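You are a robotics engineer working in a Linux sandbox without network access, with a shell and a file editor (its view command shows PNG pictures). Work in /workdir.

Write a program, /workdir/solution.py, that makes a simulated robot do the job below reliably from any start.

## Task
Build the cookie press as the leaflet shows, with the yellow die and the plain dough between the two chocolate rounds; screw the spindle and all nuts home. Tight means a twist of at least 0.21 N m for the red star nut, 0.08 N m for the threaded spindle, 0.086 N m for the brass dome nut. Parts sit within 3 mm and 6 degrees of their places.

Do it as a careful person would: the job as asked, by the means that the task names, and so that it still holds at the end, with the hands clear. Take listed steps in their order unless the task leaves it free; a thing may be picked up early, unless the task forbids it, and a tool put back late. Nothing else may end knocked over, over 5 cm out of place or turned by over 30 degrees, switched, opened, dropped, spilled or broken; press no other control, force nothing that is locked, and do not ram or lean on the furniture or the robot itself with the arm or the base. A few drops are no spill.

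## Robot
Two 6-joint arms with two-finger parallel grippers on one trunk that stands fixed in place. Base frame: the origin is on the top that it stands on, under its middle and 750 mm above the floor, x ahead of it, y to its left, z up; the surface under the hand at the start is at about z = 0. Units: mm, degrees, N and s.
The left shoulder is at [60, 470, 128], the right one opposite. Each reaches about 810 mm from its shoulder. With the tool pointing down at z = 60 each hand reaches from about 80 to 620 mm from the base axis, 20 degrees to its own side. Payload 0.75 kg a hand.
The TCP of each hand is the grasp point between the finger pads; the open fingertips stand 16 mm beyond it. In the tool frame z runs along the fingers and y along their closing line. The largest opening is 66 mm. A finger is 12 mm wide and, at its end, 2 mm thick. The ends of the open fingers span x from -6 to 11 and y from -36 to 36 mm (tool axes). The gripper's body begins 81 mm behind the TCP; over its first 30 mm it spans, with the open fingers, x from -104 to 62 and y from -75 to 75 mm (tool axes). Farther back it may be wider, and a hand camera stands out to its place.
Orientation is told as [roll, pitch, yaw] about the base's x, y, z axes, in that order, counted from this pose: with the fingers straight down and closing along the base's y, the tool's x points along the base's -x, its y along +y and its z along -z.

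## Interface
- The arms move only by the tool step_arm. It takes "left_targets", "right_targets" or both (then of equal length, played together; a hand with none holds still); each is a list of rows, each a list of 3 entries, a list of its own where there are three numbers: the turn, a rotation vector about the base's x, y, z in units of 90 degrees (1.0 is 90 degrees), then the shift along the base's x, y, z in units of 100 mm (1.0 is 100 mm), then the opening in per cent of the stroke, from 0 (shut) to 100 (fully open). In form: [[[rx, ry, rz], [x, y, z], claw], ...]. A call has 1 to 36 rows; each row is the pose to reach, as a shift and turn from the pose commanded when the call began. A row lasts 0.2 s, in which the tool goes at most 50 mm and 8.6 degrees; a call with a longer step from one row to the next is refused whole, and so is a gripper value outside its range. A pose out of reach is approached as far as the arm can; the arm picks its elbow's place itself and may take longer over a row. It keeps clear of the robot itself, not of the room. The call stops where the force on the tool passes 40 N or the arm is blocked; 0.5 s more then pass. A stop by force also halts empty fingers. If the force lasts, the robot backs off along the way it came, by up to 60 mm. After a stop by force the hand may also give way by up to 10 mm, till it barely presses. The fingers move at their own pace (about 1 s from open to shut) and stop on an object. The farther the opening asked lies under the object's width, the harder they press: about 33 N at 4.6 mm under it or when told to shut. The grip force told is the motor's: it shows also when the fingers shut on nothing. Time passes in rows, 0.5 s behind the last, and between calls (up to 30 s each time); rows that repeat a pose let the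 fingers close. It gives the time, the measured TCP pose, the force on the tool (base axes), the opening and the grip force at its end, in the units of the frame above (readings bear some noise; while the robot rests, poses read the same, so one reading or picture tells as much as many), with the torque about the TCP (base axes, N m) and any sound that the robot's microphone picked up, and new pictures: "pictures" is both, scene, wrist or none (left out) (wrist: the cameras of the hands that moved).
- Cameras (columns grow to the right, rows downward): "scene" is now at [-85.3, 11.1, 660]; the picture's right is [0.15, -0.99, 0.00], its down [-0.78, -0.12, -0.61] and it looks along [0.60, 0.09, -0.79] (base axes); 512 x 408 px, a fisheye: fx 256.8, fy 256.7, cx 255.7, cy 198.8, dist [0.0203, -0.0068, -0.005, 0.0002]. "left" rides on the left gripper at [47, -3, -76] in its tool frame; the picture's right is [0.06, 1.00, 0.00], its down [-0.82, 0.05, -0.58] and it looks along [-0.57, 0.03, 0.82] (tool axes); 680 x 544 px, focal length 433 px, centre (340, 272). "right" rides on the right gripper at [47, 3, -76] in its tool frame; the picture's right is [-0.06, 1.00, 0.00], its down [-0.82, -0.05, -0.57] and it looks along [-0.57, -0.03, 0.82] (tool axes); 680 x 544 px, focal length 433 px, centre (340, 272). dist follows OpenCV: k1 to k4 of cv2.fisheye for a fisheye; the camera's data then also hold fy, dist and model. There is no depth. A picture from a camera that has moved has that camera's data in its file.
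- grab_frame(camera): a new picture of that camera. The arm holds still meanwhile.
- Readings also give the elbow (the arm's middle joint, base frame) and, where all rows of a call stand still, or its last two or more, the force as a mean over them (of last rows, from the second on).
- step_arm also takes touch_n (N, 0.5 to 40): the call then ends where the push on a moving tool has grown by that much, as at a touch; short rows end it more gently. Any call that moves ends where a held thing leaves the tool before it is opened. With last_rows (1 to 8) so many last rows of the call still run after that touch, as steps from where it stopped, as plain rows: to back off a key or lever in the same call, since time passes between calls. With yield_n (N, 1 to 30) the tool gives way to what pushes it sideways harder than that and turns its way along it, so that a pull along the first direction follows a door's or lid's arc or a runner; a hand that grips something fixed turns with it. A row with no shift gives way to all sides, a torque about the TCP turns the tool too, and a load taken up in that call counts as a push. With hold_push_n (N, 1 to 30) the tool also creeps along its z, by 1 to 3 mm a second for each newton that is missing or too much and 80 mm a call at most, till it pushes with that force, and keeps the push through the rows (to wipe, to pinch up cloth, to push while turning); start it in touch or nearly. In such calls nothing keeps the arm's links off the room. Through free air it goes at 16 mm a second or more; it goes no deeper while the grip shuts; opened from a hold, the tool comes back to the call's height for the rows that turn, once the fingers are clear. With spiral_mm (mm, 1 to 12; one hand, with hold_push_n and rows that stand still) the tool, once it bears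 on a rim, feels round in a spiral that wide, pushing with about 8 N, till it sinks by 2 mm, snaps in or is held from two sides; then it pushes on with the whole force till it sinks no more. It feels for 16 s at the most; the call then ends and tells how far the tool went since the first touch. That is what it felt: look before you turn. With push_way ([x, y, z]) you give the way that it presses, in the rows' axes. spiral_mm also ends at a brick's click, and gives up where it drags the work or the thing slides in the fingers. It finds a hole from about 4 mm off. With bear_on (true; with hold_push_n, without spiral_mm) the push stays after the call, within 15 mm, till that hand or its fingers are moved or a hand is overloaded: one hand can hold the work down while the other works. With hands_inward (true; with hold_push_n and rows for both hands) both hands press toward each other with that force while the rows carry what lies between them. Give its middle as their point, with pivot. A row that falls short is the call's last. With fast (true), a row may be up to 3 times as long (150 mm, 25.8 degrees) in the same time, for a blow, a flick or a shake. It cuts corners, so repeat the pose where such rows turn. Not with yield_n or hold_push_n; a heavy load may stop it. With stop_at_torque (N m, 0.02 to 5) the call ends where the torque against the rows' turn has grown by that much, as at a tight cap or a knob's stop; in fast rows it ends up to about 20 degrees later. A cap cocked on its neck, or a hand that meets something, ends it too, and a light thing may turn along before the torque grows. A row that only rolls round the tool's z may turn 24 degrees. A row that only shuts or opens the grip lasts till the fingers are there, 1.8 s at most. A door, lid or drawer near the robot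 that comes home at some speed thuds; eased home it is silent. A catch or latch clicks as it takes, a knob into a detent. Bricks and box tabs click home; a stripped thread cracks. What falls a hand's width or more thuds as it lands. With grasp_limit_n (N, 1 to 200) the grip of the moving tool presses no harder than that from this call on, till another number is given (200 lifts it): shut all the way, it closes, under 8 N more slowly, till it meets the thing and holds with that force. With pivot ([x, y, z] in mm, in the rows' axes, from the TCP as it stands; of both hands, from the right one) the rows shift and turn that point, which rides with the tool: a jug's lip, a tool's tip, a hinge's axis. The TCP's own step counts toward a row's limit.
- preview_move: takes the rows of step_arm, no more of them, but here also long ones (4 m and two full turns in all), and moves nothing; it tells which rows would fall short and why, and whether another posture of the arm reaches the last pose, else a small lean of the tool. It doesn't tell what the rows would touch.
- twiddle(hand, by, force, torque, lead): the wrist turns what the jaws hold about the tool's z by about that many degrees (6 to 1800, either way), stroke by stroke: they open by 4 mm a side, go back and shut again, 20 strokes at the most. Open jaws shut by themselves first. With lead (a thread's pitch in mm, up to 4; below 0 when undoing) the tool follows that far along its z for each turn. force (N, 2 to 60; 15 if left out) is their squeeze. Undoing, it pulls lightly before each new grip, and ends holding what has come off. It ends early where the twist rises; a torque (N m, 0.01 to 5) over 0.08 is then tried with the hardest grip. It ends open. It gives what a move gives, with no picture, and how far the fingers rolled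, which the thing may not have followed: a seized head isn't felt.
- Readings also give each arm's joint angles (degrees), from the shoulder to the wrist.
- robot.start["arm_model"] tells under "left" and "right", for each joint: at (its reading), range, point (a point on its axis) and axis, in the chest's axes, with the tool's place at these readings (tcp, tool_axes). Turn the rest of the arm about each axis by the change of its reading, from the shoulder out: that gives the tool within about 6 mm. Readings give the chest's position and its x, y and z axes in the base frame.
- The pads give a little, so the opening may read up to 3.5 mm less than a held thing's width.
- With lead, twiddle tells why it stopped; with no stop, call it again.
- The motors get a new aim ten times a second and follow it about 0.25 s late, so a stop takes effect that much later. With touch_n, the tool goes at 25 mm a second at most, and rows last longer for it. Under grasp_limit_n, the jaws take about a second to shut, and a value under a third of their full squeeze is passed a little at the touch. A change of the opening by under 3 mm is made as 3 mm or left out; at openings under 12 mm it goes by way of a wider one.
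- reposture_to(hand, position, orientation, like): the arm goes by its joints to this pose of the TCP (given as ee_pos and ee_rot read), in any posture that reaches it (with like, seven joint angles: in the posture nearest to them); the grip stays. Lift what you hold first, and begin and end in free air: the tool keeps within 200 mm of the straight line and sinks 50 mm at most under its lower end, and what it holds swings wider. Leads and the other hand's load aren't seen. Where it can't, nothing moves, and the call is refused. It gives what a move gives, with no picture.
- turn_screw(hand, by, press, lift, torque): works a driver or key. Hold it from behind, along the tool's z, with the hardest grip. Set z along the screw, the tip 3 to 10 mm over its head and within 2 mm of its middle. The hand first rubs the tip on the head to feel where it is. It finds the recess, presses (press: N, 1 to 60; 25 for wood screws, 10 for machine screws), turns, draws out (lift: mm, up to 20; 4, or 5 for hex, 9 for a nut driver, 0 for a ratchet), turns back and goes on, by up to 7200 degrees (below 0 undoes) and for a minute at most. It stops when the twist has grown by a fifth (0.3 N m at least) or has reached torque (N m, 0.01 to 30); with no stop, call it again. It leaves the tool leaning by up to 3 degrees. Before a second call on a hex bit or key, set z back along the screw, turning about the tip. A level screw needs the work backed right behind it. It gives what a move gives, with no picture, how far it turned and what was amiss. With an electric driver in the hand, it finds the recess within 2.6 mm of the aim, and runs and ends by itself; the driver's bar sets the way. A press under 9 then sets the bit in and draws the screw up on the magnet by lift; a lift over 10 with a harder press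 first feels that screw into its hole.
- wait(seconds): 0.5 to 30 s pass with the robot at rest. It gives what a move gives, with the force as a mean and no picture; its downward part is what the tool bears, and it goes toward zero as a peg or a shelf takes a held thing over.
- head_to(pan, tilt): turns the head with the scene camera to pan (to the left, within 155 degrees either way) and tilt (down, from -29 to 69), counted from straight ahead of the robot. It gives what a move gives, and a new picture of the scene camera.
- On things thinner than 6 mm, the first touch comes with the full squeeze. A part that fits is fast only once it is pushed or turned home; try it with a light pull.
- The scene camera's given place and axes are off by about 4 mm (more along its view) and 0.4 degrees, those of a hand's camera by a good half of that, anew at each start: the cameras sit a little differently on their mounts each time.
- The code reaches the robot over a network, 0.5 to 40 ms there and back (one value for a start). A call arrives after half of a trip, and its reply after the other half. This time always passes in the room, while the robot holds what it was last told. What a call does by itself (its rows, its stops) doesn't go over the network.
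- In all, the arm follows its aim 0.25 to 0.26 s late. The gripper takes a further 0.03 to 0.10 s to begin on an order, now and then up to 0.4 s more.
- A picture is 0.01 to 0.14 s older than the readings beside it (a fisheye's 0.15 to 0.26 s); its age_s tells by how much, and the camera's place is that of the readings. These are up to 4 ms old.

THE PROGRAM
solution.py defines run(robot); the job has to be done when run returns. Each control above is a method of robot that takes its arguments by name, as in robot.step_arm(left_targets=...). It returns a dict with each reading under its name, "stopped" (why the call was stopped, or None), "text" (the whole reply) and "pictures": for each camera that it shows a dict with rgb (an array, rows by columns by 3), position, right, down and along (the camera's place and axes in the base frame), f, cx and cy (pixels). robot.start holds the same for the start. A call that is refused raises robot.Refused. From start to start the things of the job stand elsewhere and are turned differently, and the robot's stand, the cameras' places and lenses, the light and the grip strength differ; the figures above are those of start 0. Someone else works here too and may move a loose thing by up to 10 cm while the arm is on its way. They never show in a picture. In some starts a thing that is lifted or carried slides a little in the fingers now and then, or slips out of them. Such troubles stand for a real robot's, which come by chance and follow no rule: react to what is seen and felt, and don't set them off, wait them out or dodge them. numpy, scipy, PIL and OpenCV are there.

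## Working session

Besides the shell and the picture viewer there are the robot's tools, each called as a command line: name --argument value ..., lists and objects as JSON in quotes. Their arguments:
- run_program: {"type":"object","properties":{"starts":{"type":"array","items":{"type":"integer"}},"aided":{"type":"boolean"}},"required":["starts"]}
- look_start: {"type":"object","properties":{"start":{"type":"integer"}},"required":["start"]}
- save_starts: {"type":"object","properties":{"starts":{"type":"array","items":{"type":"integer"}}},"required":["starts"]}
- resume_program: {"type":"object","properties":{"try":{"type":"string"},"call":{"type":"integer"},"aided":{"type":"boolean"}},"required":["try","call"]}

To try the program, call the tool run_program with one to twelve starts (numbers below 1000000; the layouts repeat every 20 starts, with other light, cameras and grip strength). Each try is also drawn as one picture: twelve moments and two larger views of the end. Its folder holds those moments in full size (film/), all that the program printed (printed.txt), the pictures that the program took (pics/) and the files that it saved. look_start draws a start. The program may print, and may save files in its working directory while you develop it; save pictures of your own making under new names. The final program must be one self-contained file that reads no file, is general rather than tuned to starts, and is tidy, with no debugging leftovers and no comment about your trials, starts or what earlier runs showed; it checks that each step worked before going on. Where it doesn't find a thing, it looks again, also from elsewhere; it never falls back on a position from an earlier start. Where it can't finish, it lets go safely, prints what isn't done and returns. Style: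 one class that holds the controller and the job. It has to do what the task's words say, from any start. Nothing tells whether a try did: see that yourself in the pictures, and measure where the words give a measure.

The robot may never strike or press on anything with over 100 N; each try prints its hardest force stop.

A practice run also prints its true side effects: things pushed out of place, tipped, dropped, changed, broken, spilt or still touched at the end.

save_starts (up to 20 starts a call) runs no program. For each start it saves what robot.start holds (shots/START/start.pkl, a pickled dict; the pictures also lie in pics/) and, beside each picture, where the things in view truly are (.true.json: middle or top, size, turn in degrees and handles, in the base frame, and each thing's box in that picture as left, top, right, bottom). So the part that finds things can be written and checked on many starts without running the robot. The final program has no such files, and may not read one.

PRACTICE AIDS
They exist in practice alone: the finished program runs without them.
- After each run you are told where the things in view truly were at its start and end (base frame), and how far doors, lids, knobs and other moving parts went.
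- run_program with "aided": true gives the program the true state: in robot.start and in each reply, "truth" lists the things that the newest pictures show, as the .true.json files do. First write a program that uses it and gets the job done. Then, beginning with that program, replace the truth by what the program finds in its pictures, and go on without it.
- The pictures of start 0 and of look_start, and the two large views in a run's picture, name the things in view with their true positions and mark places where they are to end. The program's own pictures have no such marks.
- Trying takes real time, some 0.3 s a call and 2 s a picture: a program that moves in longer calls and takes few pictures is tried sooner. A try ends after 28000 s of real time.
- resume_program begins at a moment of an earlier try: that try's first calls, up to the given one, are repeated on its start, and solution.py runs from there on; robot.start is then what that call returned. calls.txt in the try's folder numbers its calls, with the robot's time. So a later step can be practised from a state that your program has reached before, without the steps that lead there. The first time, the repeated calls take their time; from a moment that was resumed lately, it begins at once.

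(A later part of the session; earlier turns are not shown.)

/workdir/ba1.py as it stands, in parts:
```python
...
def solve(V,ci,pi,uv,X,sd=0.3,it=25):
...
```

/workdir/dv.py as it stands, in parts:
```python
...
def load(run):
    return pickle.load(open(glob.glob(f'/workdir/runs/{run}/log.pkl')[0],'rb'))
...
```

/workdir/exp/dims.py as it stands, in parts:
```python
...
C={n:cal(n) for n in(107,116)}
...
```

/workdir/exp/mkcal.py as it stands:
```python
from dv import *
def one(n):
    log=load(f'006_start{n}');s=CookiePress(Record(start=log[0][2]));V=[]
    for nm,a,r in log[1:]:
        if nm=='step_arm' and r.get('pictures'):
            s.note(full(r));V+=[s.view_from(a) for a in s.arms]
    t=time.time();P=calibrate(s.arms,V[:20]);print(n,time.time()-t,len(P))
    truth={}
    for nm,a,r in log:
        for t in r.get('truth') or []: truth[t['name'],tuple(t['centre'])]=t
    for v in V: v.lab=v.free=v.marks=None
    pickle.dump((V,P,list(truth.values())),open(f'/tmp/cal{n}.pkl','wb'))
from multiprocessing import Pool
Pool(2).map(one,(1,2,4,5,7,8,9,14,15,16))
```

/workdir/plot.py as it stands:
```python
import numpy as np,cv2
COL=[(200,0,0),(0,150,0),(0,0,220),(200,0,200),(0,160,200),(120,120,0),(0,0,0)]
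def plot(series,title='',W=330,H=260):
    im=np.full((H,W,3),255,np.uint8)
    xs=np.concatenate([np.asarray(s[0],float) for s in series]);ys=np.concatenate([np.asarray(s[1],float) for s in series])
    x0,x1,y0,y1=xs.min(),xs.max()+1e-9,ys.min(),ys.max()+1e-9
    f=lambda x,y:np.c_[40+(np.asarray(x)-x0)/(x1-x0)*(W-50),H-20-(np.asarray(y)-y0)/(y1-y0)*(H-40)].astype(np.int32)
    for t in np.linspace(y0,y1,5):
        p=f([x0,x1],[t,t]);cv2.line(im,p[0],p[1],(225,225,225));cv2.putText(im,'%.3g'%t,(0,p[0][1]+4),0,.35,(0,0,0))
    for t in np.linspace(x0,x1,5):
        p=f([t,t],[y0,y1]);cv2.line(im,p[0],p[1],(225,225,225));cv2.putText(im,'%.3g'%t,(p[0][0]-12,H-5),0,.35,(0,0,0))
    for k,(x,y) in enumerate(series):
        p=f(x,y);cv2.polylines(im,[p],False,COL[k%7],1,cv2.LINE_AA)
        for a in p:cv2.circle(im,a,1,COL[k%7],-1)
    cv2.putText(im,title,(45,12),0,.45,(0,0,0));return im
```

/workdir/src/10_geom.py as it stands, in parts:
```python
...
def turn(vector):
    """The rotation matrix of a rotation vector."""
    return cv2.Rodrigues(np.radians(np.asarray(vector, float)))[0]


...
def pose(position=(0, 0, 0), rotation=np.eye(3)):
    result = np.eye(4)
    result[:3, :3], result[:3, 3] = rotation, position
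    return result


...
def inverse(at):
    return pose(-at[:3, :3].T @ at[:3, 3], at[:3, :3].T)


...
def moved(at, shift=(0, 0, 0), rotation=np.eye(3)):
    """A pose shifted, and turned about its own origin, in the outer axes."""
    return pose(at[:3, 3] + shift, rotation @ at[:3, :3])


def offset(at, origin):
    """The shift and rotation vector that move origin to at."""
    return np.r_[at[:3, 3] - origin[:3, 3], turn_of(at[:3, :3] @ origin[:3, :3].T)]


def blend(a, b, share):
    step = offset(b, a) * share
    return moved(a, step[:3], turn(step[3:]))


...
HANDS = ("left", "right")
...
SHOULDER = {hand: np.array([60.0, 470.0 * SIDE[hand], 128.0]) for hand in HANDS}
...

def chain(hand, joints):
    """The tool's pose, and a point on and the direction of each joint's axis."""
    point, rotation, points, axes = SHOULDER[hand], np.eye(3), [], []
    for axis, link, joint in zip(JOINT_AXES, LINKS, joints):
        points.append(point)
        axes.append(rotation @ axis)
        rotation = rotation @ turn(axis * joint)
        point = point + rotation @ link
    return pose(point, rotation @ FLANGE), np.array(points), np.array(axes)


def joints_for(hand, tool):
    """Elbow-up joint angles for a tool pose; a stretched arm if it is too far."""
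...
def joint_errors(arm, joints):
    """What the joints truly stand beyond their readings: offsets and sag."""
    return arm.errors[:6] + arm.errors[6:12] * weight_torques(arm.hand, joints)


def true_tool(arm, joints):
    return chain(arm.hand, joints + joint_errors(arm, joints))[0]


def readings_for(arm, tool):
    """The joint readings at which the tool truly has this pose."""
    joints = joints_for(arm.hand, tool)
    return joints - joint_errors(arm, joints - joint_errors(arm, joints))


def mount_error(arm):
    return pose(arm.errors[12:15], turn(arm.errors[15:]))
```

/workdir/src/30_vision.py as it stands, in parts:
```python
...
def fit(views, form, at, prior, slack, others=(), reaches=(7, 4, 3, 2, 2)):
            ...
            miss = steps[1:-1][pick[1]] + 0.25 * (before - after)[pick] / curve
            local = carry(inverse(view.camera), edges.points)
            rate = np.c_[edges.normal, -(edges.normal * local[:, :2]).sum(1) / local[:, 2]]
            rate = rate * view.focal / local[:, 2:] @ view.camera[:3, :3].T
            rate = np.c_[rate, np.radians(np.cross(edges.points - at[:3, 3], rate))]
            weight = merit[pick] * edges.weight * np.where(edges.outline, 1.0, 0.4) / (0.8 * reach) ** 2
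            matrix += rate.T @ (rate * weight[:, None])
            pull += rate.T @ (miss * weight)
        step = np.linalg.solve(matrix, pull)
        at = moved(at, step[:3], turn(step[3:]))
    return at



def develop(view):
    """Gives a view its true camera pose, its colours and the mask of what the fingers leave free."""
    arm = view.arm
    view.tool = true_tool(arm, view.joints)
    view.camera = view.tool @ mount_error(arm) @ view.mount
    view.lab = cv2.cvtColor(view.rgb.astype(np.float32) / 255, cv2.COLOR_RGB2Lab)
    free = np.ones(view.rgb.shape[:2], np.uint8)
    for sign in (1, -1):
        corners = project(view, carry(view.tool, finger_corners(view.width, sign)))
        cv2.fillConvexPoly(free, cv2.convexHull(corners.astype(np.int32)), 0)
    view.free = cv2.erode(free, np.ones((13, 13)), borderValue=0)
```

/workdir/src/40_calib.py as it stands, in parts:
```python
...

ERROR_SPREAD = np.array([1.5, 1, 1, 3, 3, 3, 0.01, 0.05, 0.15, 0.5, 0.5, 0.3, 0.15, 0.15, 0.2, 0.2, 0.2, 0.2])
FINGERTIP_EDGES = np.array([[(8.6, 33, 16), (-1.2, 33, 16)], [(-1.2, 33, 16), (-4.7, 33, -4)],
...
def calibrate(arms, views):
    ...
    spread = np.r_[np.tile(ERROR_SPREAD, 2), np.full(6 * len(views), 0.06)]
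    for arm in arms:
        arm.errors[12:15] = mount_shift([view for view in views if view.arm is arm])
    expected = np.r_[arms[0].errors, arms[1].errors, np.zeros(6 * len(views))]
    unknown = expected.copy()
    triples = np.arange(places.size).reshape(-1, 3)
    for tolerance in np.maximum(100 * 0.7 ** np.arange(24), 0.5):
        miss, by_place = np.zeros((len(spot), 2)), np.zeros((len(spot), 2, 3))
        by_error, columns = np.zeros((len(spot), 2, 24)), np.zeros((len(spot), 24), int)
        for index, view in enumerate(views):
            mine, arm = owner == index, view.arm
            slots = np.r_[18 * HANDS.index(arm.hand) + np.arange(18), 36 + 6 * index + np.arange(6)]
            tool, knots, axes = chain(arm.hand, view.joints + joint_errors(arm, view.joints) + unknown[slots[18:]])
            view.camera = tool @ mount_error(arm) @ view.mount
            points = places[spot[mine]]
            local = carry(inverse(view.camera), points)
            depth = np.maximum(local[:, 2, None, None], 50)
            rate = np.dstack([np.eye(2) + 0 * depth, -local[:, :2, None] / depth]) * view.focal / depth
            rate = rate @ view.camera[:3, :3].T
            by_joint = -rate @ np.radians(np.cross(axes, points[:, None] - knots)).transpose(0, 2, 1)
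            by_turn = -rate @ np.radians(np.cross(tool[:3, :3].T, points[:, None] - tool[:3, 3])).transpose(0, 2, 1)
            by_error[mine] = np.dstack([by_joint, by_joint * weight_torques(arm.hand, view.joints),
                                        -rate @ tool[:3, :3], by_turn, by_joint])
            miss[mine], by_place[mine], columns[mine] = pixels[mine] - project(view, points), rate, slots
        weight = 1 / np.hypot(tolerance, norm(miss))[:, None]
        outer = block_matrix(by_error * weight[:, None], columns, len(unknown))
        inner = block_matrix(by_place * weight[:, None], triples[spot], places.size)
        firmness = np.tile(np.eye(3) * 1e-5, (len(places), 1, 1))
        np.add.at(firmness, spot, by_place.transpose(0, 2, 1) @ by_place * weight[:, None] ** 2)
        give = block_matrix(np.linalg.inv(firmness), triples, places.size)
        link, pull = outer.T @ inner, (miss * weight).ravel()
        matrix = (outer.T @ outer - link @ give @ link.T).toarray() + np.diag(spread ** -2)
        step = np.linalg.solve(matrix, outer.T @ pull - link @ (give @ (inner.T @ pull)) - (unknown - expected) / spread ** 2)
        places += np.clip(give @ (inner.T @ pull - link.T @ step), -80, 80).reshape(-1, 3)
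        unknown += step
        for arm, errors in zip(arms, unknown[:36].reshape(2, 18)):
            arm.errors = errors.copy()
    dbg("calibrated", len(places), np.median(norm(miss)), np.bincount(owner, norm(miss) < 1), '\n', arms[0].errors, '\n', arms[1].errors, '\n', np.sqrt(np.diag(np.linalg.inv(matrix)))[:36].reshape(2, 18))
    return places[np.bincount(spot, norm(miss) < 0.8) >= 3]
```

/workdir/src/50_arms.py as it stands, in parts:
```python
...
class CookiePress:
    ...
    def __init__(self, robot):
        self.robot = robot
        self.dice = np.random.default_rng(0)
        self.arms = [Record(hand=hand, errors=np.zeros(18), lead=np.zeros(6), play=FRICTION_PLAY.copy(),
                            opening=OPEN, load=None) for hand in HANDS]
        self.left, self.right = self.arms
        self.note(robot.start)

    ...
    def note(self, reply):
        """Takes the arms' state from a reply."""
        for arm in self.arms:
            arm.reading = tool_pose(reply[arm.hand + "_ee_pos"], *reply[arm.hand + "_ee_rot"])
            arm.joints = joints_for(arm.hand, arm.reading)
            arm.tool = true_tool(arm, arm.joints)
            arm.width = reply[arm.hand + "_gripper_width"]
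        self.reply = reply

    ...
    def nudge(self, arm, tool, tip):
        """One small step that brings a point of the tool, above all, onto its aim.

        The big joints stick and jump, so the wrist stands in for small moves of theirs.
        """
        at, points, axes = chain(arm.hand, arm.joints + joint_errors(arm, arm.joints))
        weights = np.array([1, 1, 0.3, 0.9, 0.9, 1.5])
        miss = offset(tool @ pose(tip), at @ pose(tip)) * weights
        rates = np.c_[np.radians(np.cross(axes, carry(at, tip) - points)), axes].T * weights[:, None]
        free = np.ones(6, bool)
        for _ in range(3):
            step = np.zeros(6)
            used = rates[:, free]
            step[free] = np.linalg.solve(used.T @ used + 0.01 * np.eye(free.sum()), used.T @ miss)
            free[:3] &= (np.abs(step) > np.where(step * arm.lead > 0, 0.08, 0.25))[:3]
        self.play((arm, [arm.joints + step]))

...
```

```bash
cd /workdir && cat exp/scenefit.py exp/dims.py exp/close.py exp/collect.py fake.py mont.py; ls /tmp/*.py /tmp/*.pkl; ls runs; ls runs/006_start1; cat runs/006_start1/printed.txt | tail -5
```

```text
from dv import *
def normal(v,items,reach):
    M=np.zeros((6,6));b=np.zeros(6);sc=[];c=v.camera[:3,3]
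    for form,at in items:
        if carry(inverse(v.camera),at[:3,3])[2]<20 or form.colour=='clear':continue
        edges=visible_edges(v,form,at,[o for o in items if o[1] is not at])
        if len(edges.points)<6:continue
        steps,strength=edge_profiles(v,edges,reach+1,False)
        before,here,after=strength[:,:-2],strength[:,1:-1],strength[:,2:]
        merit=here**2*((here>=before)&(here>=after))*np.exp(-(steps[1:-1]/reach)**2)
        pick=np.arange(len(merit)),merit.argmax(1);miss=steps[1:-1][pick[1]]
        local=carry(inverse(v.camera),edges.points)
        rate=np.c_[edges.normal,-(edges.normal*local[:,:2]).sum(1)/local[:,2]]*v.focal/local[:,2:]@v.camera[:3,:3].T
        rate=-np.c_[rate,np.radians(np.cross(edges.points-c,rate))];w=merit[pick]*np.where(edges.outline,1,.2)/(.8*reach)**2
        M+=rate.T@(rate*w[:,None]);b+=rate.T@(miss*w);sc+=list(merit[pick][edges.outline])
    return M,b,np.sum(sc)/(len(sc)+20)
def work(a):
    n,i=a;V,P,T=C[n];v=V[i];I=[(FORMS[k],a) for k,a,_ in truth_items(T)];c0=v.camera;best=None;rng=np.random.default_rng(0)
    K=np.diag(1/np.array([6,6,4,.6,.6,.6])**2)
    for t in range(4):
        v.camera=moved(c0,rng.normal(size=3)*[4,4,1]*(t>0))
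        for reach in(30,22,16,12,8,5,3,3):
            M,b,sc=normal(v,I,reach);s=np.linalg.solve(M+K,b-K@offset(v.camera,c0));v.camera=moved(v.camera,s[:3],turn(s[3:]))
        if best is None or sc>best[0]:best=(sc,v.camera,M)
    return (n,i,v.arm.hand,v.joints,v.mount,v.arm.errors,c0)+best
C={n:cal(n) for n in(107,116)}
from multiprocessing import Pool
R=Pool(2).map(work,[(n,i) for n in C for i in range(len(C[n][0]))]);pickle.dump(R,open('/tmp/sf.pkl','wb'))
np.set_printoptions(precision=1)
for r in R:
    if r[0]==116 and r[2]=='left':print(r[1],r[3].round(),round(r[7],2),offset(r[8],r[6]))
from dv import *
M={
'base':(lambda h,rd,ri,ro,rh,px,rc,hc,rp,hp,rt,ht:[solid(oblong(180,115),0,h,rounding=(rd,rd)),solid(ro,h,h+rh,holes=bore(ri),rounding=(0,.8))]+[s for x in(px,-px) for s in(solid(rc,h,hc,x,rounding=(0,.6)),solid(rp,hc,hp,x,rounding=(0,1.2)),solid(rt,hp,ht,x,rounding=(0,1.5)))],dict(h=14,rd=3,ri=30.5,ro=33.5,rh=3,px=64,rc=9,hc=53,rp=6,hp=174,rt=4.8,ht=202),'base'),
'cradle':(lambda r,px,rh,l,w,h:[solid(oblong(2*l,2*w),0,h,holes=[(0,0,r),(px,0,rh),(-px,0,rh)],rounding=(.2,.2))],dict(r=24,px=64,rh=6.5,l=79,w=29,h=10),'cradle'),
'bridge':(lambda h,px,rh,rb,ri,hb:[solid(oblong(158,32),0,h,holes=[(px,0,rh),(-px,0,rh)],rounding=(.2,.2)),solid(rb,h,hb,holes=bore(ri),rounding=(0,.8))],dict(h=14,px=64,rh=5.8,rb=12.5,ri=7,hb=20),'bridge'),
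'cup':(lambda rs,hs,ri,hl,rl,R:[solid(rs,0,hl,holes=bore(rl)),solid(R,hs,30,holes=bore(ri),rounding=(1.5,1.5))],dict(rs=22.5,hs=8,ri=23.7,hl=12,rl=18,R=28),'cup'),
'dish':(lambda ri,hb,R,rb:[solid(R,0,16,holes=bore(ri),rounding=(rb,.8)),solid(ri,0,hb,rounding=(0,0))],dict(ri=26,hb=3,R=29,rb=2),'dish'),
'die':(lambda a,r,R:[solid(R,0,9,holes=[(x,y,r) for x,y in circle(a,6)])],dict(a=11,r=3.8,R=22.5),'yellow'),
'piston':(lambda h,r,R:[solid(R,0,h),solid(r,h,26,rounding=(0,.8))],dict(h=10,r=7,R=19),'piston'),
'choc':(lambda c,R:[solid(R,0,22,rounding=(c,c))],dict(c=2.5,R=18),'choc'),
'barrel':(lambda r,R:[solid(R,0,80,holes=bore(r),rounding=(.3,.3))],dict(r=20,R=22.5),'barrel'),
'dome':(lambda r,h,r2,c:[solid(r,0,h),solid(r2,12,22,rounding=(0,c))],dict(r=12,h=16,r2=10.7,c=8),None),
'spacer':(lambda r,R:[solid(R,0,110,holes=bore(r),rounding=(.5,.5))],dict(r=6.5,R=9),'spacer'),
'wheel':(lambda ri,rh,r,h,c:[solid(29,0,h,holes=bore(ri),rounding=(c,c)),solid(rh,0,12,holes=bore(r))],dict(ri=23,rh=10,r=4.5,h=12,c=2),'grip'),
'nut':(lambda R,r,b:[solid(circle(R,6),b,17,holes=bore(r),rounding=(.3,.3))],dict(R=15.5,r=4.8,b=2),'star nut'),
'spindle':(lambda r,a,b,R,rp,L:[solid(r,0,a,rounding=(2,0)),solid(circle(R,8,22.5),a,b,rounding=(.3,.3)),solid(rp,b,L,rounding=(0,1))],dict(r=5.5,a=48,b=62.5,R=14.5,rp=4,L=86),None),
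'holder':(lambda r,h,ri:[solid(r,0,h,holes=bore(ri),rounding=(0,.8))],dict(r=14,h=26,ri=7.2),None),
}
C={n:cal(n) for n in(107,116)}
def work(name):
    f,d,key=M[name];mk=lambda d:shape(f(**d),1.5,colour='clear' if name=='barrel' else '');form=mk(d);I=[]
    for n,(V,P,T) in C.items():
        if key: t=[t for t in T if key in t['name']][0];ats=[pose(t['centre'][:2]+t['foot_top_z'][:1],turn(Z*t['yaw']))]
        elif name=='dome': ats=[pose((471,-241,10))]*(n==116)
        elif name=='holder': ats=[pose((430,330,10))]*(n==107)
        else: ats=[pose((430,330,10),turn(Z*a)) if n==107 else pose((456,509,12.5),turn(Z*y)@turn(Y*90)@turn(Z*a))@pose(-Z*43) for a in(0,22.5) for y in((0,) if n==107 else range(-60,61,10))]
        if not ats: continue
        vs=[v for v in V if visible_edges(v,form,ats[0]).share>(.3 if name=='base' else .6)];vs=sorted(vs,key=lambda v:norm(v.camera[:3,3]-carry(ats[0],Z*form.height/2)))[:9 if name=='base' else 4]
        sc=lambda form,v,at:(lambda e:((edge_profiles(v,e,1,form.colour=='clear')[1][:,1:4].mean(1)-.3)*e.weight).sum())(visible_edges(v,form,at))
        at=max([fit(vs,form,a,a,[2,2,1,1,1,3] if name=='spindle' else [2,2,1,.1,.1,1]) for a in ats],key=lambda a:sum(sc(form,v,a) for v in vs));I.append([vs,at])
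        print(name,n,offset(at,ats[0]))
    for it in range(3):
        J=[]
        for i in I:
            i[1]=fit(i[0],form,i[1],i[1],[1,1,.03,.05,.05,1],reaches=(3,2));J+=[(v,fit([v],form,i[1],i[1],[.2,.2,.03,.01,.01,.1],reaches=(2,2))) for v in i[0]]
        for k in [k for k in d if k not in('R','px','l','w') or name in('spindle','nut')]:
            c=[x for x in d[k]+np.arange(-5,6)*(.15,.1,.1)[it] if x>=0];d[k]=max(c,key=lambda x:(lambda g:sum(sc(g,v,a) for v,a in J))(mk(dict(d,**{k:x}))))
        form=mk(d)
    print(name,{k:round(float(x),1) for k,x in d.items()},flush=True)
    return [crop(v,carry(a,Z*form.height/2),1.1*np.hypot(2*form.radius,form.height),270,[(form,a)]) for v,a in(J[0],J[-3])]
from multiprocessing import Pool
r=Pool(2).map(work,sys.argv[1:] or list(M),1);mont([i for x in r for i in x],'v/a.png',7)
def main(robot):
    s=CookiePress(robot)
    s.play(*[(a,s.sweep(a,[a.joints+[0,-7,0,0,7,0]])) for a in s.arms])
    V=[]
    for st in CALIBRATION_POSES:
        s.move_both(st);V+=s.look(*s.arms)
    calibrate(s.arms,V)
    s.move_both(PARKING_POSE)
    T={}
    for t in robot.start['truth']: T.setdefault(t['name'],t)
    pts=np.vstack([carry(pose(t['centre'],turn(Z*t['yaw'])),grid(*[np.linspace(-d/2,d/2,int(d/10)+2) for d in t['size']])) for t in robot.start['truth']]+[robot_points()]+[grid([470+z*.58],range(-200,380,15),[z]) for z in range(0,300,15)])
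    n7=abs(T['cookie press base']['centre'][0]-266)<3
    if not n7: pts[-20*39:,0]+=55
    b=T['cookie press base'];B=pose(np.multiply(b['centre'],[1,1,0]),turn(Z*b['yaw']))
    jobs=[(s.left,c) for c in [(430,330,60) if n7 else (456,509,12),T['red star nut']['centre'],T['black hand grip']['centre'],T['press bridge']['centre'],T['cradle plate']['centre'],np.add(T['spacer tube']['centre'],[0,0,40]),carry(B,[62,0,185]),carry(B,[0,0,20])]]
    jobs+=[(s.right,T[k]['centre']) for k in('drip dish','brass die cup','yellow flower die','clear press barrel','white piston')]+[(s.right,(471,-241,21))]*(not n7)
    if n7: pts=np.vstack([pts,grid([430],[330],range(10,100,10))])
    body=hand_body(66)
    for a,c in jobs:
        for pitch,yaw in((10,0),(-25,-55),(-35,50)):
            best=None
            for d in range(30,220,15):
              for dy in(0,-20,20,-40,40):
                G=tool_pose(c,0,pitch,yaw+dy+heading(c-SHOULDER[a.hand]))@pose(np.array([.55,0,-.83])*d);q=readings_for(a,G)
                if best is None and joint_room(q)>0 and arm_gap(a.hand,body,q,pts,40)>20:
                    up=readings_for(a,moved(G,[-20,0,max(0,250-G[2,3])]));up0=readings_for(a,moved(a.tool,[-20,0,max(0,250-a.tool[2,3])]))
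                    for st in([q],[up0,q],[up0,up,q]):
                        if best is None and min(joint_room(x) for x in st)>0 and all(arm_gap(a.hand,body,x,pts)>16 for u,w in zip([a.joints]+st,st) for x in np.linspace(u,w,25)[1:]): best=st
            if best: s.play((a,s.sweep(a,best)));s.look(a)
            dbg(c,best is not None and a.tool[:3,3])
        if a is s.left and c is jobs[7][1]:
            s.glide(a,moved(a.tool,[0,40,max(0,250-a.tool[2,3])]));s.move_both(PARKING_POSE)
def main(robot):
    s=CookiePress(robot)
    s.play(*[(a,s.sweep(a,[a.joints+[0,-7,0,0,7,0]])) for a in s.arms])
    for st in CALIBRATION_POSES+SURVEY_POSES:
        s.move_both(st)
        s.play(*[(a,[a.joints]) for a in s.arms],pictures='wrist')
    s.move_both(PARKING_POSE)
    robot.head_to(pan=0,tilt=58)
    a=s.arms[int(robot.start['head pan, tilt'][0]*10)%2]
    T=sided(a,(170,90,200),0,-10,-45)
    s.play((a,s.sweep(a,[readings_for(a,sided(a,(140,300,250),0,-10,-45)),readings_for(a,moved(T,[-30,0,0]))])))
    for d in([-30,0,-10],[-25,5,-20],[-32,0,-10]):
        G=moved(T,d);s.glide(a,G)
        for k in range(5):
            dbg('settle',k,offset(G,a.tool),a.lead);s.nudge(a,G,(0,0,0))
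        dbg('settle',5,offset(G,a.tool),a.lead)
    for k in range(8):
        G=moved(G,[0,0,-2]);s.nudge(a,G,(0,0,0));dbg('down',offset(G,a.tool),a.lead)
import sys,pickle,os,numpy as np
sys.path.insert(0,'/workdir')
import solution as S
from scipy.spatial.transform import Rotation as Rot
class Fake:
    class Refused(Exception):pass
    def __init__(s,n):
        s.start=pickle.load(open(f'/workdir/shots/{n}/start.pkl','rb'));s.L=dict(s.start)
    def step_arm(s,**k):
        L=dict(s.L)
        for h in('left','right'):
            if h+'_targets' in k:
                assert len(k[h+'_targets'])<=36
                T0=T1=S.tool_pose(L[h+'_ee_pos'],*L[h+'_ee_rot'])
                for r in k[h+'_targets']:
                    T=S.moved(T0,100*np.array(r[1]),S.turn(90*np.array(r[0])));d=S.offset(T,T1);T1=T
                    assert S.norm(d[:3])<50 and S.norm(d[3:])<8.6,d
                L[h+'_ee_pos']=T[:3,3].round(1).tolist();L[h+'_ee_rot']=Rot.from_matrix(T[:3,:3]@S.DOWN).as_euler('xyz',degrees=True).round(1).tolist()
                n=len(k[h+'_targets'])
        L['time_s']+=.5+.2*n
        s.L=L;return L
    def __getattr__(s,n): return lambda **k:s.L
os.chdir('/tmp');S.run(Fake(int(sys.argv[1])))
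import sys,cv2,numpy as np
def mont(ims,out,cols=3,scale=1.0,labels=None):
    H=max(i.shape[0] for i in ims);W=max(i.shape[1] for i in ims)
    o=[]
    for k,i in enumerate(ims):
        if i.ndim==2: i=cv2.cvtColor(i,cv2.COLOR_GRAY2BGR)
        c=np.zeros((H,W,3),np.uint8);c[:i.shape[0],:i.shape[1]]=i
        if scale!=1: c=cv2.resize(c,None,fx=scale,fy=scale,interpolation=cv2.INTER_AREA if scale<1 else cv2.INTER_CUBIC)
        if labels: cv2.putText(c,str(labels[k]),(4,16),0,0.5,(0,0,0),3);cv2.putText(c,str(labels[k]),(4,16),0,0.5,(0,255,255),1)
        o.append(c)
    cols=min(cols,len(o))
    while len(o)%cols:o.append(o[0]*0)
    cv2.imwrite(out,np.vstack([np.hstack(o[i:i+cols]) for i in range(0,len(o),cols)]))
if __name__=='__main__':
    out,cols,scale=sys.argv[1],int(sys.argv[2]),float(sys.argv[3])
    fs=sys.argv[4:]
    mont([cv2.imread(f) for f in fs],out,cols,scale,[f.split('/')[-1][:-4] for f in fs])
/tmp/a.py
/tmp/b.py
/tmp/ba004.pkl
/tmp/cal1.pkl
/tmp/cal107.pkl
/tmp/cal116.pkl
/tmp/cal14.pkl
/tmp/cal15.pkl
/tmp/cal16.pkl
/tmp/cal2.pkl
/tmp/cal4.pkl
/tmp/cal5.pkl
/tmp/cal7.pkl
/tmp/cal8.pkl
/tmp/cal9.pkl
/tmp/dims.py
/tmp/log.pkl
/tmp/m.py
/tmp/opt.py
/tmp/sf.pkl
/tmp/tr.pkl
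002_start7
003_start0
004_start0
005_start1
005_start19
005_start3
006_start1
006_start14
006_start15
006_start16
006_start2
006_start4
006_start5
006_start7
006_start8
006_start9
007_start0
008_start16
008_start7
calls.txt
film
film.png
log.pkl
log.txt
pics
printed.txt
solution.py
```

View /workdir/start0/pics/000_scene.png

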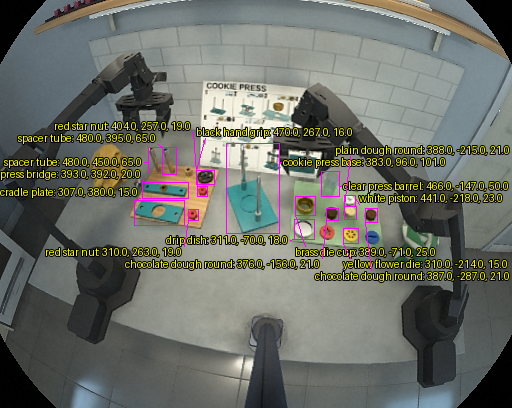

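```bash
cd /workdir && python - <<'E'
import re
p='src/10_geom.py';s=open(p).read()
s=s.replace('''def chain(hand, joints):
    """The tool's pose, and a point on and the direction of each joint's axis."""
    point, rotation, points, axes = SHOULDER[hand], np.eye(3), [], []''','''def chain(hand, joints, shoulder_error=np.zeros(6)):
    """The tool's pose, and a point on and the direction of each joint's axis."""
    point, rotation, points, axes = SHOULDER[hand] + shoulder_error[:3], turn(shoulder_error[3:]), [], []''')
s=s.replace('''def true_tool(arm, joints):
    return chain(arm.hand, joints + joint_errors(arm, joints))[0]
''','''def true_chain(arm, joints):
    return chain(arm.hand, joints + joint_errors(arm, joints), arm.errors[18:])
''')
s=s.replace('''    joints = joints_for(arm.hand, tool)
    return joints -''','''    shoulder = pose(SHOULDER[arm.hand])
    joints = joints_for(arm.hand, shoulder @ inverse(stepped(shoulder, arm.errors[18:])) @ tool)
    return joints -''')
s=s.replace("turn(arm.errors[15:]))","turn(arm.errors[15:18]))")
s=s.replace('''def blend(a, b, share):
    step = offset(b, a) * share
    return moved(a, step[:3], turn(step[3:]))
''','''def stepped(at, step):
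    """A pose moved by an offset."""
    return moved(at, step[:3], turn(step[3:]))


def blend(a, b, share):
    return stepped(a, offset(b, a) * share)
''')
open(p,'w').write(s)
p='src/30_vision.py';s=open(p).read()
s=s.replace("true_tool(arm, view.joints)","true_chain(arm, view.joints)[0]")
s=s.replace('''        step = np.linalg.solve(matrix, pull)
        at = moved(at, step[:3], turn(step[3:]))
''','''        at = stepped(at, np.linalg.solve(matrix, pull))
''')
open(p,'w').write(s)
p='src/50_arms.py';s=open(p).read()
s=s.replace("true_tool(arm, arm.joints)","true_chain(arm, arm.joints)[0]").replace("np.zeros(18)","np.zeros(24)")
s=s.replace("chain(arm.hand, arm.joints + joint_errors(arm, arm.joints))","true_chain(arm, arm.joints)")
open(p,'w').write(s)
p='src/40_calib.py';s=open(p).read()
s=s.replace('''ERROR_SPREAD = np.array([1.5, 1, 1, 3, 3, 3, 0.01, 0.05, 0.15, 0.5, 0.5, 0.3, 0.15, 0.15, 0.2, 0.2, 0.2, 0.2])''','''# An arm's errors: joint offsets, joint sag per N m, the offsets of its camera and of its shoulder.
ERROR_SPREAD = np.array([1.5, 1, 1, 3, 3, 3, 0.01, 0.05, 0.15, 0.5, 0.5, 0.3,
                         0.15, 0.15, 0.2, 0.2, 0.2, 0.2, 4, 3, 2, 0.2, 0.2, 0.01])''')
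s=s.replace("(len(spot), 2, 24)), np.zeros((len(spot), 24)","(len(spot), 2, 30)), np.zeros((len(spot), 30)")
s=s.replace("18 * HANDS.index(arm.hand) + np.arange(18), 36 +","24 * HANDS.index(arm.hand) + np.arange(24), 48 +")
s=s.replace("chain(arm.hand, view.joints + joint_errors(arm, view.joints) + unknown[slots[18:]])","true_chain(arm, view.joints + unknown[slots[24:]])")
s=s.replace('''            by_joint = -rate @ np.radians(np.cross(axes, points[:, None] - knots)).transpose(0, 2, 1)
            by_turn = -rate @ np.radians(np.cross(tool[:3, :3].T, points[:, None] - tool[:3, 3])).transpose(0, 2, 1)
''','''            by_joint, by_turn, by_tilt = (
                -rate @ np.radians(np.cross(about, points[:, None] - pivot)).transpose(0, 2, 1)
                for about, pivot in ((axes, knots), (tool[:3, :3].T, tool[:3, 3]), (np.eye(3), knots[0])))
''')
s=s.replace("-rate @ tool[:3, :3], by_turn, by_joint]","-rate @ tool[:3, :3], by_turn, -rate, by_tilt, by_joint]")
s=s.replace("[:36].reshape(2, 18)","[:48].reshape(2, 24)")
open(p,'w').write(s)
E
cat /tmp/b.py | head -20; ./py /tmp/b.py; ./py exp/mkcal.py | grep -v '^ \[0\.[0-9][0-9] ' | cut -c1-170 | head -30
```

```text
from dv import *
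def one(n):
    log=load(f'008_start{n-100}');s=CookiePress(Record(start=log[0][2]));V=[]
    for nm,a,r in log[1:]:
        if nm=='step_arm' and r.get('pictures'):
            s.note(full(r));V+=[s.view_from(a) for a in s.arms if a.hand in r['pictures']]
    t=time.time();P=calibrate(s.arms,V[:20]);print(n,time.time()-t,len(P))
    truth={}
    for nm,a,r in log:
        for t in r.get('truth') or []: truth[t['name'],tuple(t['centre'])]=t
    for v in V: v.lab=v.free=v.marks=None
    pickle.dump((V,P,list(truth.values())),open(f'/tmp/cal{n}.pkl','wb'))
from multiprocessing import Pool
Pool(2).map(one,(107,116))
calibrated 626 0.21905531199974587 [180. 186. 123. 146. 205.  65. 182.  88. 165.  15. 154.  54. 213.  81. 143. 149. 139.  43.  90.  29.] 
 [-0.08  0.02 -0.4   1.45  1.66 -0.64  0.   -0.   -0.   -0.   -0.04  0.01 -2.1   1.68  4.24 -0.01 -0.02 -0.    0.15 -0.42 -0.9   0.17  0.14 -0.  ] 
 [ 0.42  0.45 -0.33  0.06 -0.24  0.15  0.    0.   -0.01 -0.13 -0.07  0.01 -1.5   0.79  0.44 -0.23 -0.02  0.   -0.15  0.42  0.9  -0.03 -0.14  0.  ] 
 [[0.33 0.08 0.36 0.04 0.07 0.21 0.01 0.01 0.1  0.13 0.18 0.29 0.14 0.14 0.19 0.05 0.05 0.2  3.78 2.16 1.7  0.12 0.15 0.01]
 [0.33 0.11 0.37 0.05 0.07 0.22 0.01 0.01 0.1  0.14 0.2  0.29 0.14 0.14 0.19 0.06 0.06 0.2  3.82 2.16 1.7  0.13 0.15 0.01]]
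107 4.479518175125122 491
calibrated 877 0.22557469957744455 [196. 378. 140. 322. 264. 151. 186. 155. 197.  15. 220. 119. 250. 201. 145. 329. 155. 151. 133.  51.] 
 [-0.15  0.27 -0.82  0.3  -1.13 -0.62  0.    0.   -0.05  0.01 -0.06  0.05 -0.11  0.4   1.19  0.1   0.02 -0.    0.36 -2.82  0.34  0.03  0.25 -0.  ] 
 [ 0.98  0.2   0.44 -3.94 -1.91  1.17  0.   -0.   -0.07 -0.12 -0.4   0.   -1.68 -1.35 -0.29  0.1   0.07  0.01 -0.36  2.82 -0.34 -0.08 -0.25  0.  ] 
 [[0.32 0.08 0.36 0.04 0.06 0.21 0.01 0.01 0.1  0.13 0.18 0.29 0.14 0.14 0.19 0.05 0.05 0.2  3.73 2.15 1.69 0.12 0.15 0.01]
 [0.32 0.09 0.37 0.04 0.07 0.21 0.01 0.01 0.1  0.13 0.19 0.29 0.14 0.14 0.19 0.06 0.05 0.2  3.76 2.15 1.69 0.13 0.15 0.01]]
116 5.637483358383179 725
calibrated 955 0.25114148073197295 [286. 347. 222. 323. 221. 194. 185. 206. 174. 115. 200. 224. 207. 162. 199. 279. 120. 122.  97. 134.] 
 [ 0.04 -0.09 -0.35 -0.92 -0.27 -2.56  0.    0.   -0.01  0.1   0.12  0.03  0.99 -2.37 -1.54 -0.13 -0.11 -0.01 -0.27  0.75 -0.45  0.02  0.16  0.  ] 
 [-0.65  0.05  0.21  1.23  0.38 -2.77  0.   -0.   -0.01 -0.11 -0.04  0.01 -0.7  -0.51 -2.46  0.09 -0.04 -0.01  0.27 -0.74  0.45  0.06 -0.16 -0.  ] 
 [[0.32 0.09 0.36 0.04 0.07 0.21 0.01 0.01 0.1  0.13 0.19 0.29 0.14 0.14 0.19 0.05 0.05 0.2  3.74 2.15 1.69 0.12 0.15 0.01]
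1 6.347666263580322 783
calibrated 1239 0.25486921623877995 [439. 399. 334. 357. 323. 243. 259. 280. 198. 131. 266. 260. 363. 259. 346. 415. 294. 180. 113. 159.] 
 [-0.48 -0.01 -0.45  3.65  0.6  -1.41  0.    0.01  0.08  0.14 -0.08 -0.01 -0.01 -1.08 -0.71  0.15 -0.02 -0.01 -0.21 -0.36 -1.38  0.15  0.1  -0.  ] 
 [-0.01  0.24 -0.08  2.02 -2.6  -2.14  0.   -0.    0.05 -0.08 -0.12 -0.04 -1.82  1.72  0.31  0.05  0.06 -0.01  0.21  0.36  1.38  0.07 -0.1  -0.  ] 
 [[0.31 0.07 0.36 0.04 0.06 0.21 0.01 0.01 0.1  0.13 0.18 0.29 0.14 0.14 0.19 0.05 0.05 0.2  3.69 2.13 1.68 0.12 0.15 0.01]
2 7.502811908721924 1023
calibrated 1003 0.25896978054057923 [397. 224. 340. 214. 228. 175. 250. 146. 117.  93. 219. 195. 292. 217. 350. 220. 222. 133. 124.  98.] 
 [-0.66 -0.25 -0.3   2.14  0.56  0.8   0.   -0.    0.01  0.02 -0.02 -0.03 -0.93  0.02  1.36  0.03 -0.05  0.   -0.31 -0.14 -0.93  0.15  0.12 -0.  ] 
 [-0.05 -0.19  0.18  0.38 -0.12 -2.44  0.    0.01  0.02 -0.04  0.01  0.02  1.42 -0.5  -2.16  0.17 -0.03 -0.01  0.31  0.14  0.93  0.01 -0.12 -0.  ] 
 [[0.32 0.09 0.37 0.04 0.07 0.21 0.01 0.01 0.1  0.13 0.19 0.29 0.14 0.14 0.19 0.05 0.05 0.2  3.74 2.15 1.69 0.12 0.15 0.01]
9 6.190945625305176 797
calibrated 1127 0.2577706719554169 [405. 322. 343. 275. 242. 159. 302. 190. 142. 102. 222. 150. 276. 242. 336. 313. 164. 132. 199. 102.] 
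 [ 0.3   0.33 -0.06 -0.88  2.51  0.9   0.   -0.   -0.01  0.07  0.01  0.04  1.5  -0.53  1.03 -0.14  0.04  0.    0.24  1.03  0.01 -0.02 -0.16  0.  ] 
 [ 0.25 -0.44  0.84  0.06  0.35 -0.86  0.    0.   -0.04  0.01 -0.02  0.02 -2.79 -1.72  5.19  0.03  0.   -0.   -0.24 -1.03 -0.01  0.02  0.16  0.  ] 
 [[0.32 0.08 0.36 0.04 0.07 0.21 0.01 0.01 0.1  0.13 0.18 0.29 0.13 0.14 0.19 0.05 0.05 0.2  3.74 2.14 1.69 0.12 0.15 0.01]
14 6.372832775115967 908
calibrated 825 0.20638922747934071 [259. 214. 146. 167. 320.  37. 279.  99. 243.   6. 255.  54. 326.  43. 188. 235. 221.   6. 169.  24.] 
 [-0.56  0.25 -0.02  0.72  1.46  1.01  0.   -0.   -0.    0.04 -0.04  0.02  1.35  1.06 -2.55  0.04 -0.04  0.   -0.32  0.91  0.19  0.03 -0.2  -0.  ] 
 [-0.17 -0.18  0.34  0.53  2.8  -3.34  0.   -0.01 -0.11 -0.05 -0.19  0.01 -4.35 -1.2   5.4   0.02  0.   -0.01  0.32 -0.91 -0.19 -0.06  0.2  -0.  ] 
 [[0.32 0.08 0.35 0.04 0.07 0.21 0.01 0.01 0.09 0.13 0.18 0.29 0.14 0.14 0.19 0.05 0.05 0.2  3.75 2.15 1.7  0.12 0.15 0.01]
4 4.624519348144531 700
calibrated 747 0.22260074385382256 [261. 207. 172. 163. 264.  33. 230.  90. 180.  17. 198.  35. 273.  95. 170. 189. 208.  11.  73.  15.] 
 [-0.71 -0.38 -0.74  2.95  2.22  0.96  0.    0.    0.07  0.06 -0.01 -0.02 -1.11  0.03  1.91 -0.13 -0.13  0.   -0.41 -0.31 -1.25  0.19  0.12 -0.  ] 
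 [-0.22 -0.14  0.07  1.51  0.78  5.79  0.   -0.01 -0.02 -0.08 -0.22 -0.    1.75 -1.49 -0.33 -0.15 -0.08  0.03  0.41  0.31  1.25  0.02 -0.12 -0.  ] 
 [[0.32 0.08 0.36 0.04 0.07 0.21 0.01 0.01 0.1  0.13 0.18 0.29 0.14 0.13 0.19 0.05 0.05 0.2  3.76 2.16 1.7  0.12 0.15 0.01]
5 4.916627407073975 618
```

```bash
cd /workdir && ./py exp/scenefit.py >/dev/null; cat > /tmp/a.py <<'E'
from dv import *
R=pickle.load(open('/tmp/sf.pkl','rb'))
np.set_printoptions(precision=2)
for n in(107,116):
    rs=[r for r in R if r[0]==n and r[7]>.35]
    def J(c):
        c=c-[350,50,10];A=np.eye(6);A[:3,3:]=np.radians(np.cross(np.eye(3),c)).T;return A
    for hands in(('left','right'),('left',),('right',)):
        M=np.zeros((6,6));b=np.zeros(6)
        for r in rs:
            if r[2] not in hands: continue
            A=J(r[6][:3,3]);W=np.linalg.inv(np.linalg.inv(r[9]+1e-3*np.eye(6))+np.diag([.4,.4,.4,.08,.08,.08])**2);M+=A.T@W@A;b+=A.T@W@offset(r[8],r[6])
        g=np.linalg.solve(M,b);print(n,hands,g)
        E=np.array([offset(r[8],r[6])-J(r[6][:3,3])@g for r in rs if r[2] in hands]);print('   median abs',np.median(abs(E),0),len(E))
E
./py /tmp/a.py
```

```text
107 ('left', 'right') [ 0.32 -2.82 -0.59  0.05  0.08 -0.37]
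   median abs [0.58 0.69 0.44 0.1  0.13 0.06] 49
107 ('left',) [ 0.13 -2.88 -0.51  0.05  0.07 -0.38]
   median abs [0.47 0.64 0.41 0.07 0.12 0.05] 29
107 ('right',) [ 0.7  -2.85 -0.93 -0.02  0.09 -0.43]
   median abs [0.47 0.62 0.5  0.15 0.12 0.11] 20
116 ('left', 'right') [-7.43  0.94 -0.02 -0.12  0.01  0.22]
   median abs [0.48 0.54 0.47 0.11 0.11 0.07] 54
116 ('left',) [-7.34  1.05  0.14 -0.15 -0.03  0.23]
   median abs [0.31 0.5  0.48 0.1  0.11 0.07] 32
116 ('right',) [-7.43  0.72 -0.08 -0.13  0.05  0.21]
   median abs [0.62 0.4  0.4  0.08 0.09 0.06] 22
```

```bash
cd /workdir && python - <<'E'
s=open('exp/dims.py').read()
s=s.replace("def work(name):","""for n,g in((107,[0.32,-2.82,-0.59,0.05,0.08,-0.37]),(116,[-7.43,.94,0,-.12,0,.22])):
    o=pose([350,50,10]);G=stepped(o,np.array(g))@inverse(o)
    for v in C[n][0]: v.camera=G@v.camera
def work(name):""")
open('exp/dims.py','w').write(s)
E
time ./py exp/dims.py
```

```text
cradle 107 [ 0.28  0.15 -0.43 -0.02  0.02 -0.16]
cradle 116 [ 0.08 -0.09  0.29  0.02  0.2   0.01]
cradle {'r': 23.6, 'px': 64.0, 'rh': 5.8, 'l': 79.0, 'w': 29.0, 'h': 9.8}
bridge 107 [ 0.27  0.38 -0.12  0.   -0.03  0.07]
bridge 116 [ 0.24 -0.01  0.18  0.07  0.04  0.08]
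bridge {'h': 13.8, 'px': 64.0, 'rh': 5.5, 'rb': 12.7, 'ri': 7.2, 'hb': 20.0}
cup 107 [-0.37 -0.17  0.27 -0.09  0.06  0.  ]
cup 116 [ 0.02  0.27  0.39 -0.02  0.22 -0.  ]
cup {'rs': 22.7, 'hs': 8.8, 'ri': 24.0, 'hl': 13.2, 'rl': 18.0, 'R': 28.0}
dish 107 [-0.02  0.42 -0.67  0.02 -0.04 -0.  ]
dish 116 [ 0.    0.23 -0.29  0.02 -0.07  0.  ]
dish {'ri': 26.8, 'hb': 2.5, 'R': 29.0, 'rb': 2.9}
die 107 [-0.35  0.44 -0.19 -0.07  0.07 -0.17]
die 116 [ 0.23 -0.08 -0.19 -0.07  0.13 -0.02]
die {'a': 10.6, 'r': 3.8, 'R': 22.5}
piston 107 [ 0.49  0.73  0.14  0.03 -0.01  0.  ]
piston 116 [0.17 0.27 0.29 0.   0.02 0.  ]
piston {'h': 9.9, 'r': 6.8, 'R': 19.0}
choc 107 [ 0.23 -0.17  0.14 -0.01  0.   -0.  ]
choc 116 [ 0.03 -0.22  0.    0.   -0.    0.  ]
choc {'c': 2.4, 'R': 18.0}
barrel 107 [ 0.33 -0.12 -0.52 -0.04  0.02 -0.  ]
barrel 116 [ 0.38  0.56  0.14 -0.05  0.05 -0.  ]
barrel {'r': 19.6, 'R': 22.5}
dome 116 [ 0.1  -0.54  1.3   0.   -0.   -0.  ]
dome {'r': 12.8, 'h': 15.2, 'r2': 12.0, 'c': 8.0}
spacer 107 [ 0.35  0.36 -0.39  0.01 -0.05 -0.  ]
spacer 116 [ 0.16 -0.53 -0.33  0.01  0.02 -0.  ]
spacer {'r': 5.3, 'R': 9.0}
wheel 107 [-0.15  0.35  0.23  0.06  0.1   0.  ]
wheel 116 [-0.65  0.41  0.34  0.07  0.15  0.  ]
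wheel {'ri': 23.2, 'rh': 11.1, 'r': 4.8, 'h': 12.8, 'c': 3.0}
nut 107 [ 0.39 -0.03  0.02 -0.02  0.01 -0.24]
nut 116 [-0.35  0.06  0.49 -0.01  0.01 -0.06]
nut {'R': 16.5, 'r': 4.3, 'b': 3.0}
spindle 107 [ 0.54  0.17  0.34 -0.02  0.06 22.85]
spindle 116 [-18.25 -22.88  -0.72  -1.09  -1.08  40.74]
spindle {'r': 4.5, 'a': 48.2, 'b': 63.1, 'R': 14.6, 'rp': 3.9, 'L': 85.2}
holder 107 [ 0.49  0.15 -0.91 -0.01 -0.01 -0.  ]
holder {'r': 14.0, 'h': 24.4, 'ri': 7.3}
base 107 [ 0.66 -0.12 -0.7   0.06 -0.02  0.18]
base 116 [-0.02 -0.12 -0.63 -0.06 -0.01  0.22]
base {'h': 14.2, 'rd': 2.4, 'ri': 31.1, 'ro': 33.2, 'rh': 2.3, 'px': 64.0, 'rc': 8.8, 'hc': 52.5, 'rp': 5.0, 'hp': 174.0, 'rt': 4.0, 'ht': 202.0}
real	0m33.118s
user	0m52.961s
sys	0m0.538s
```

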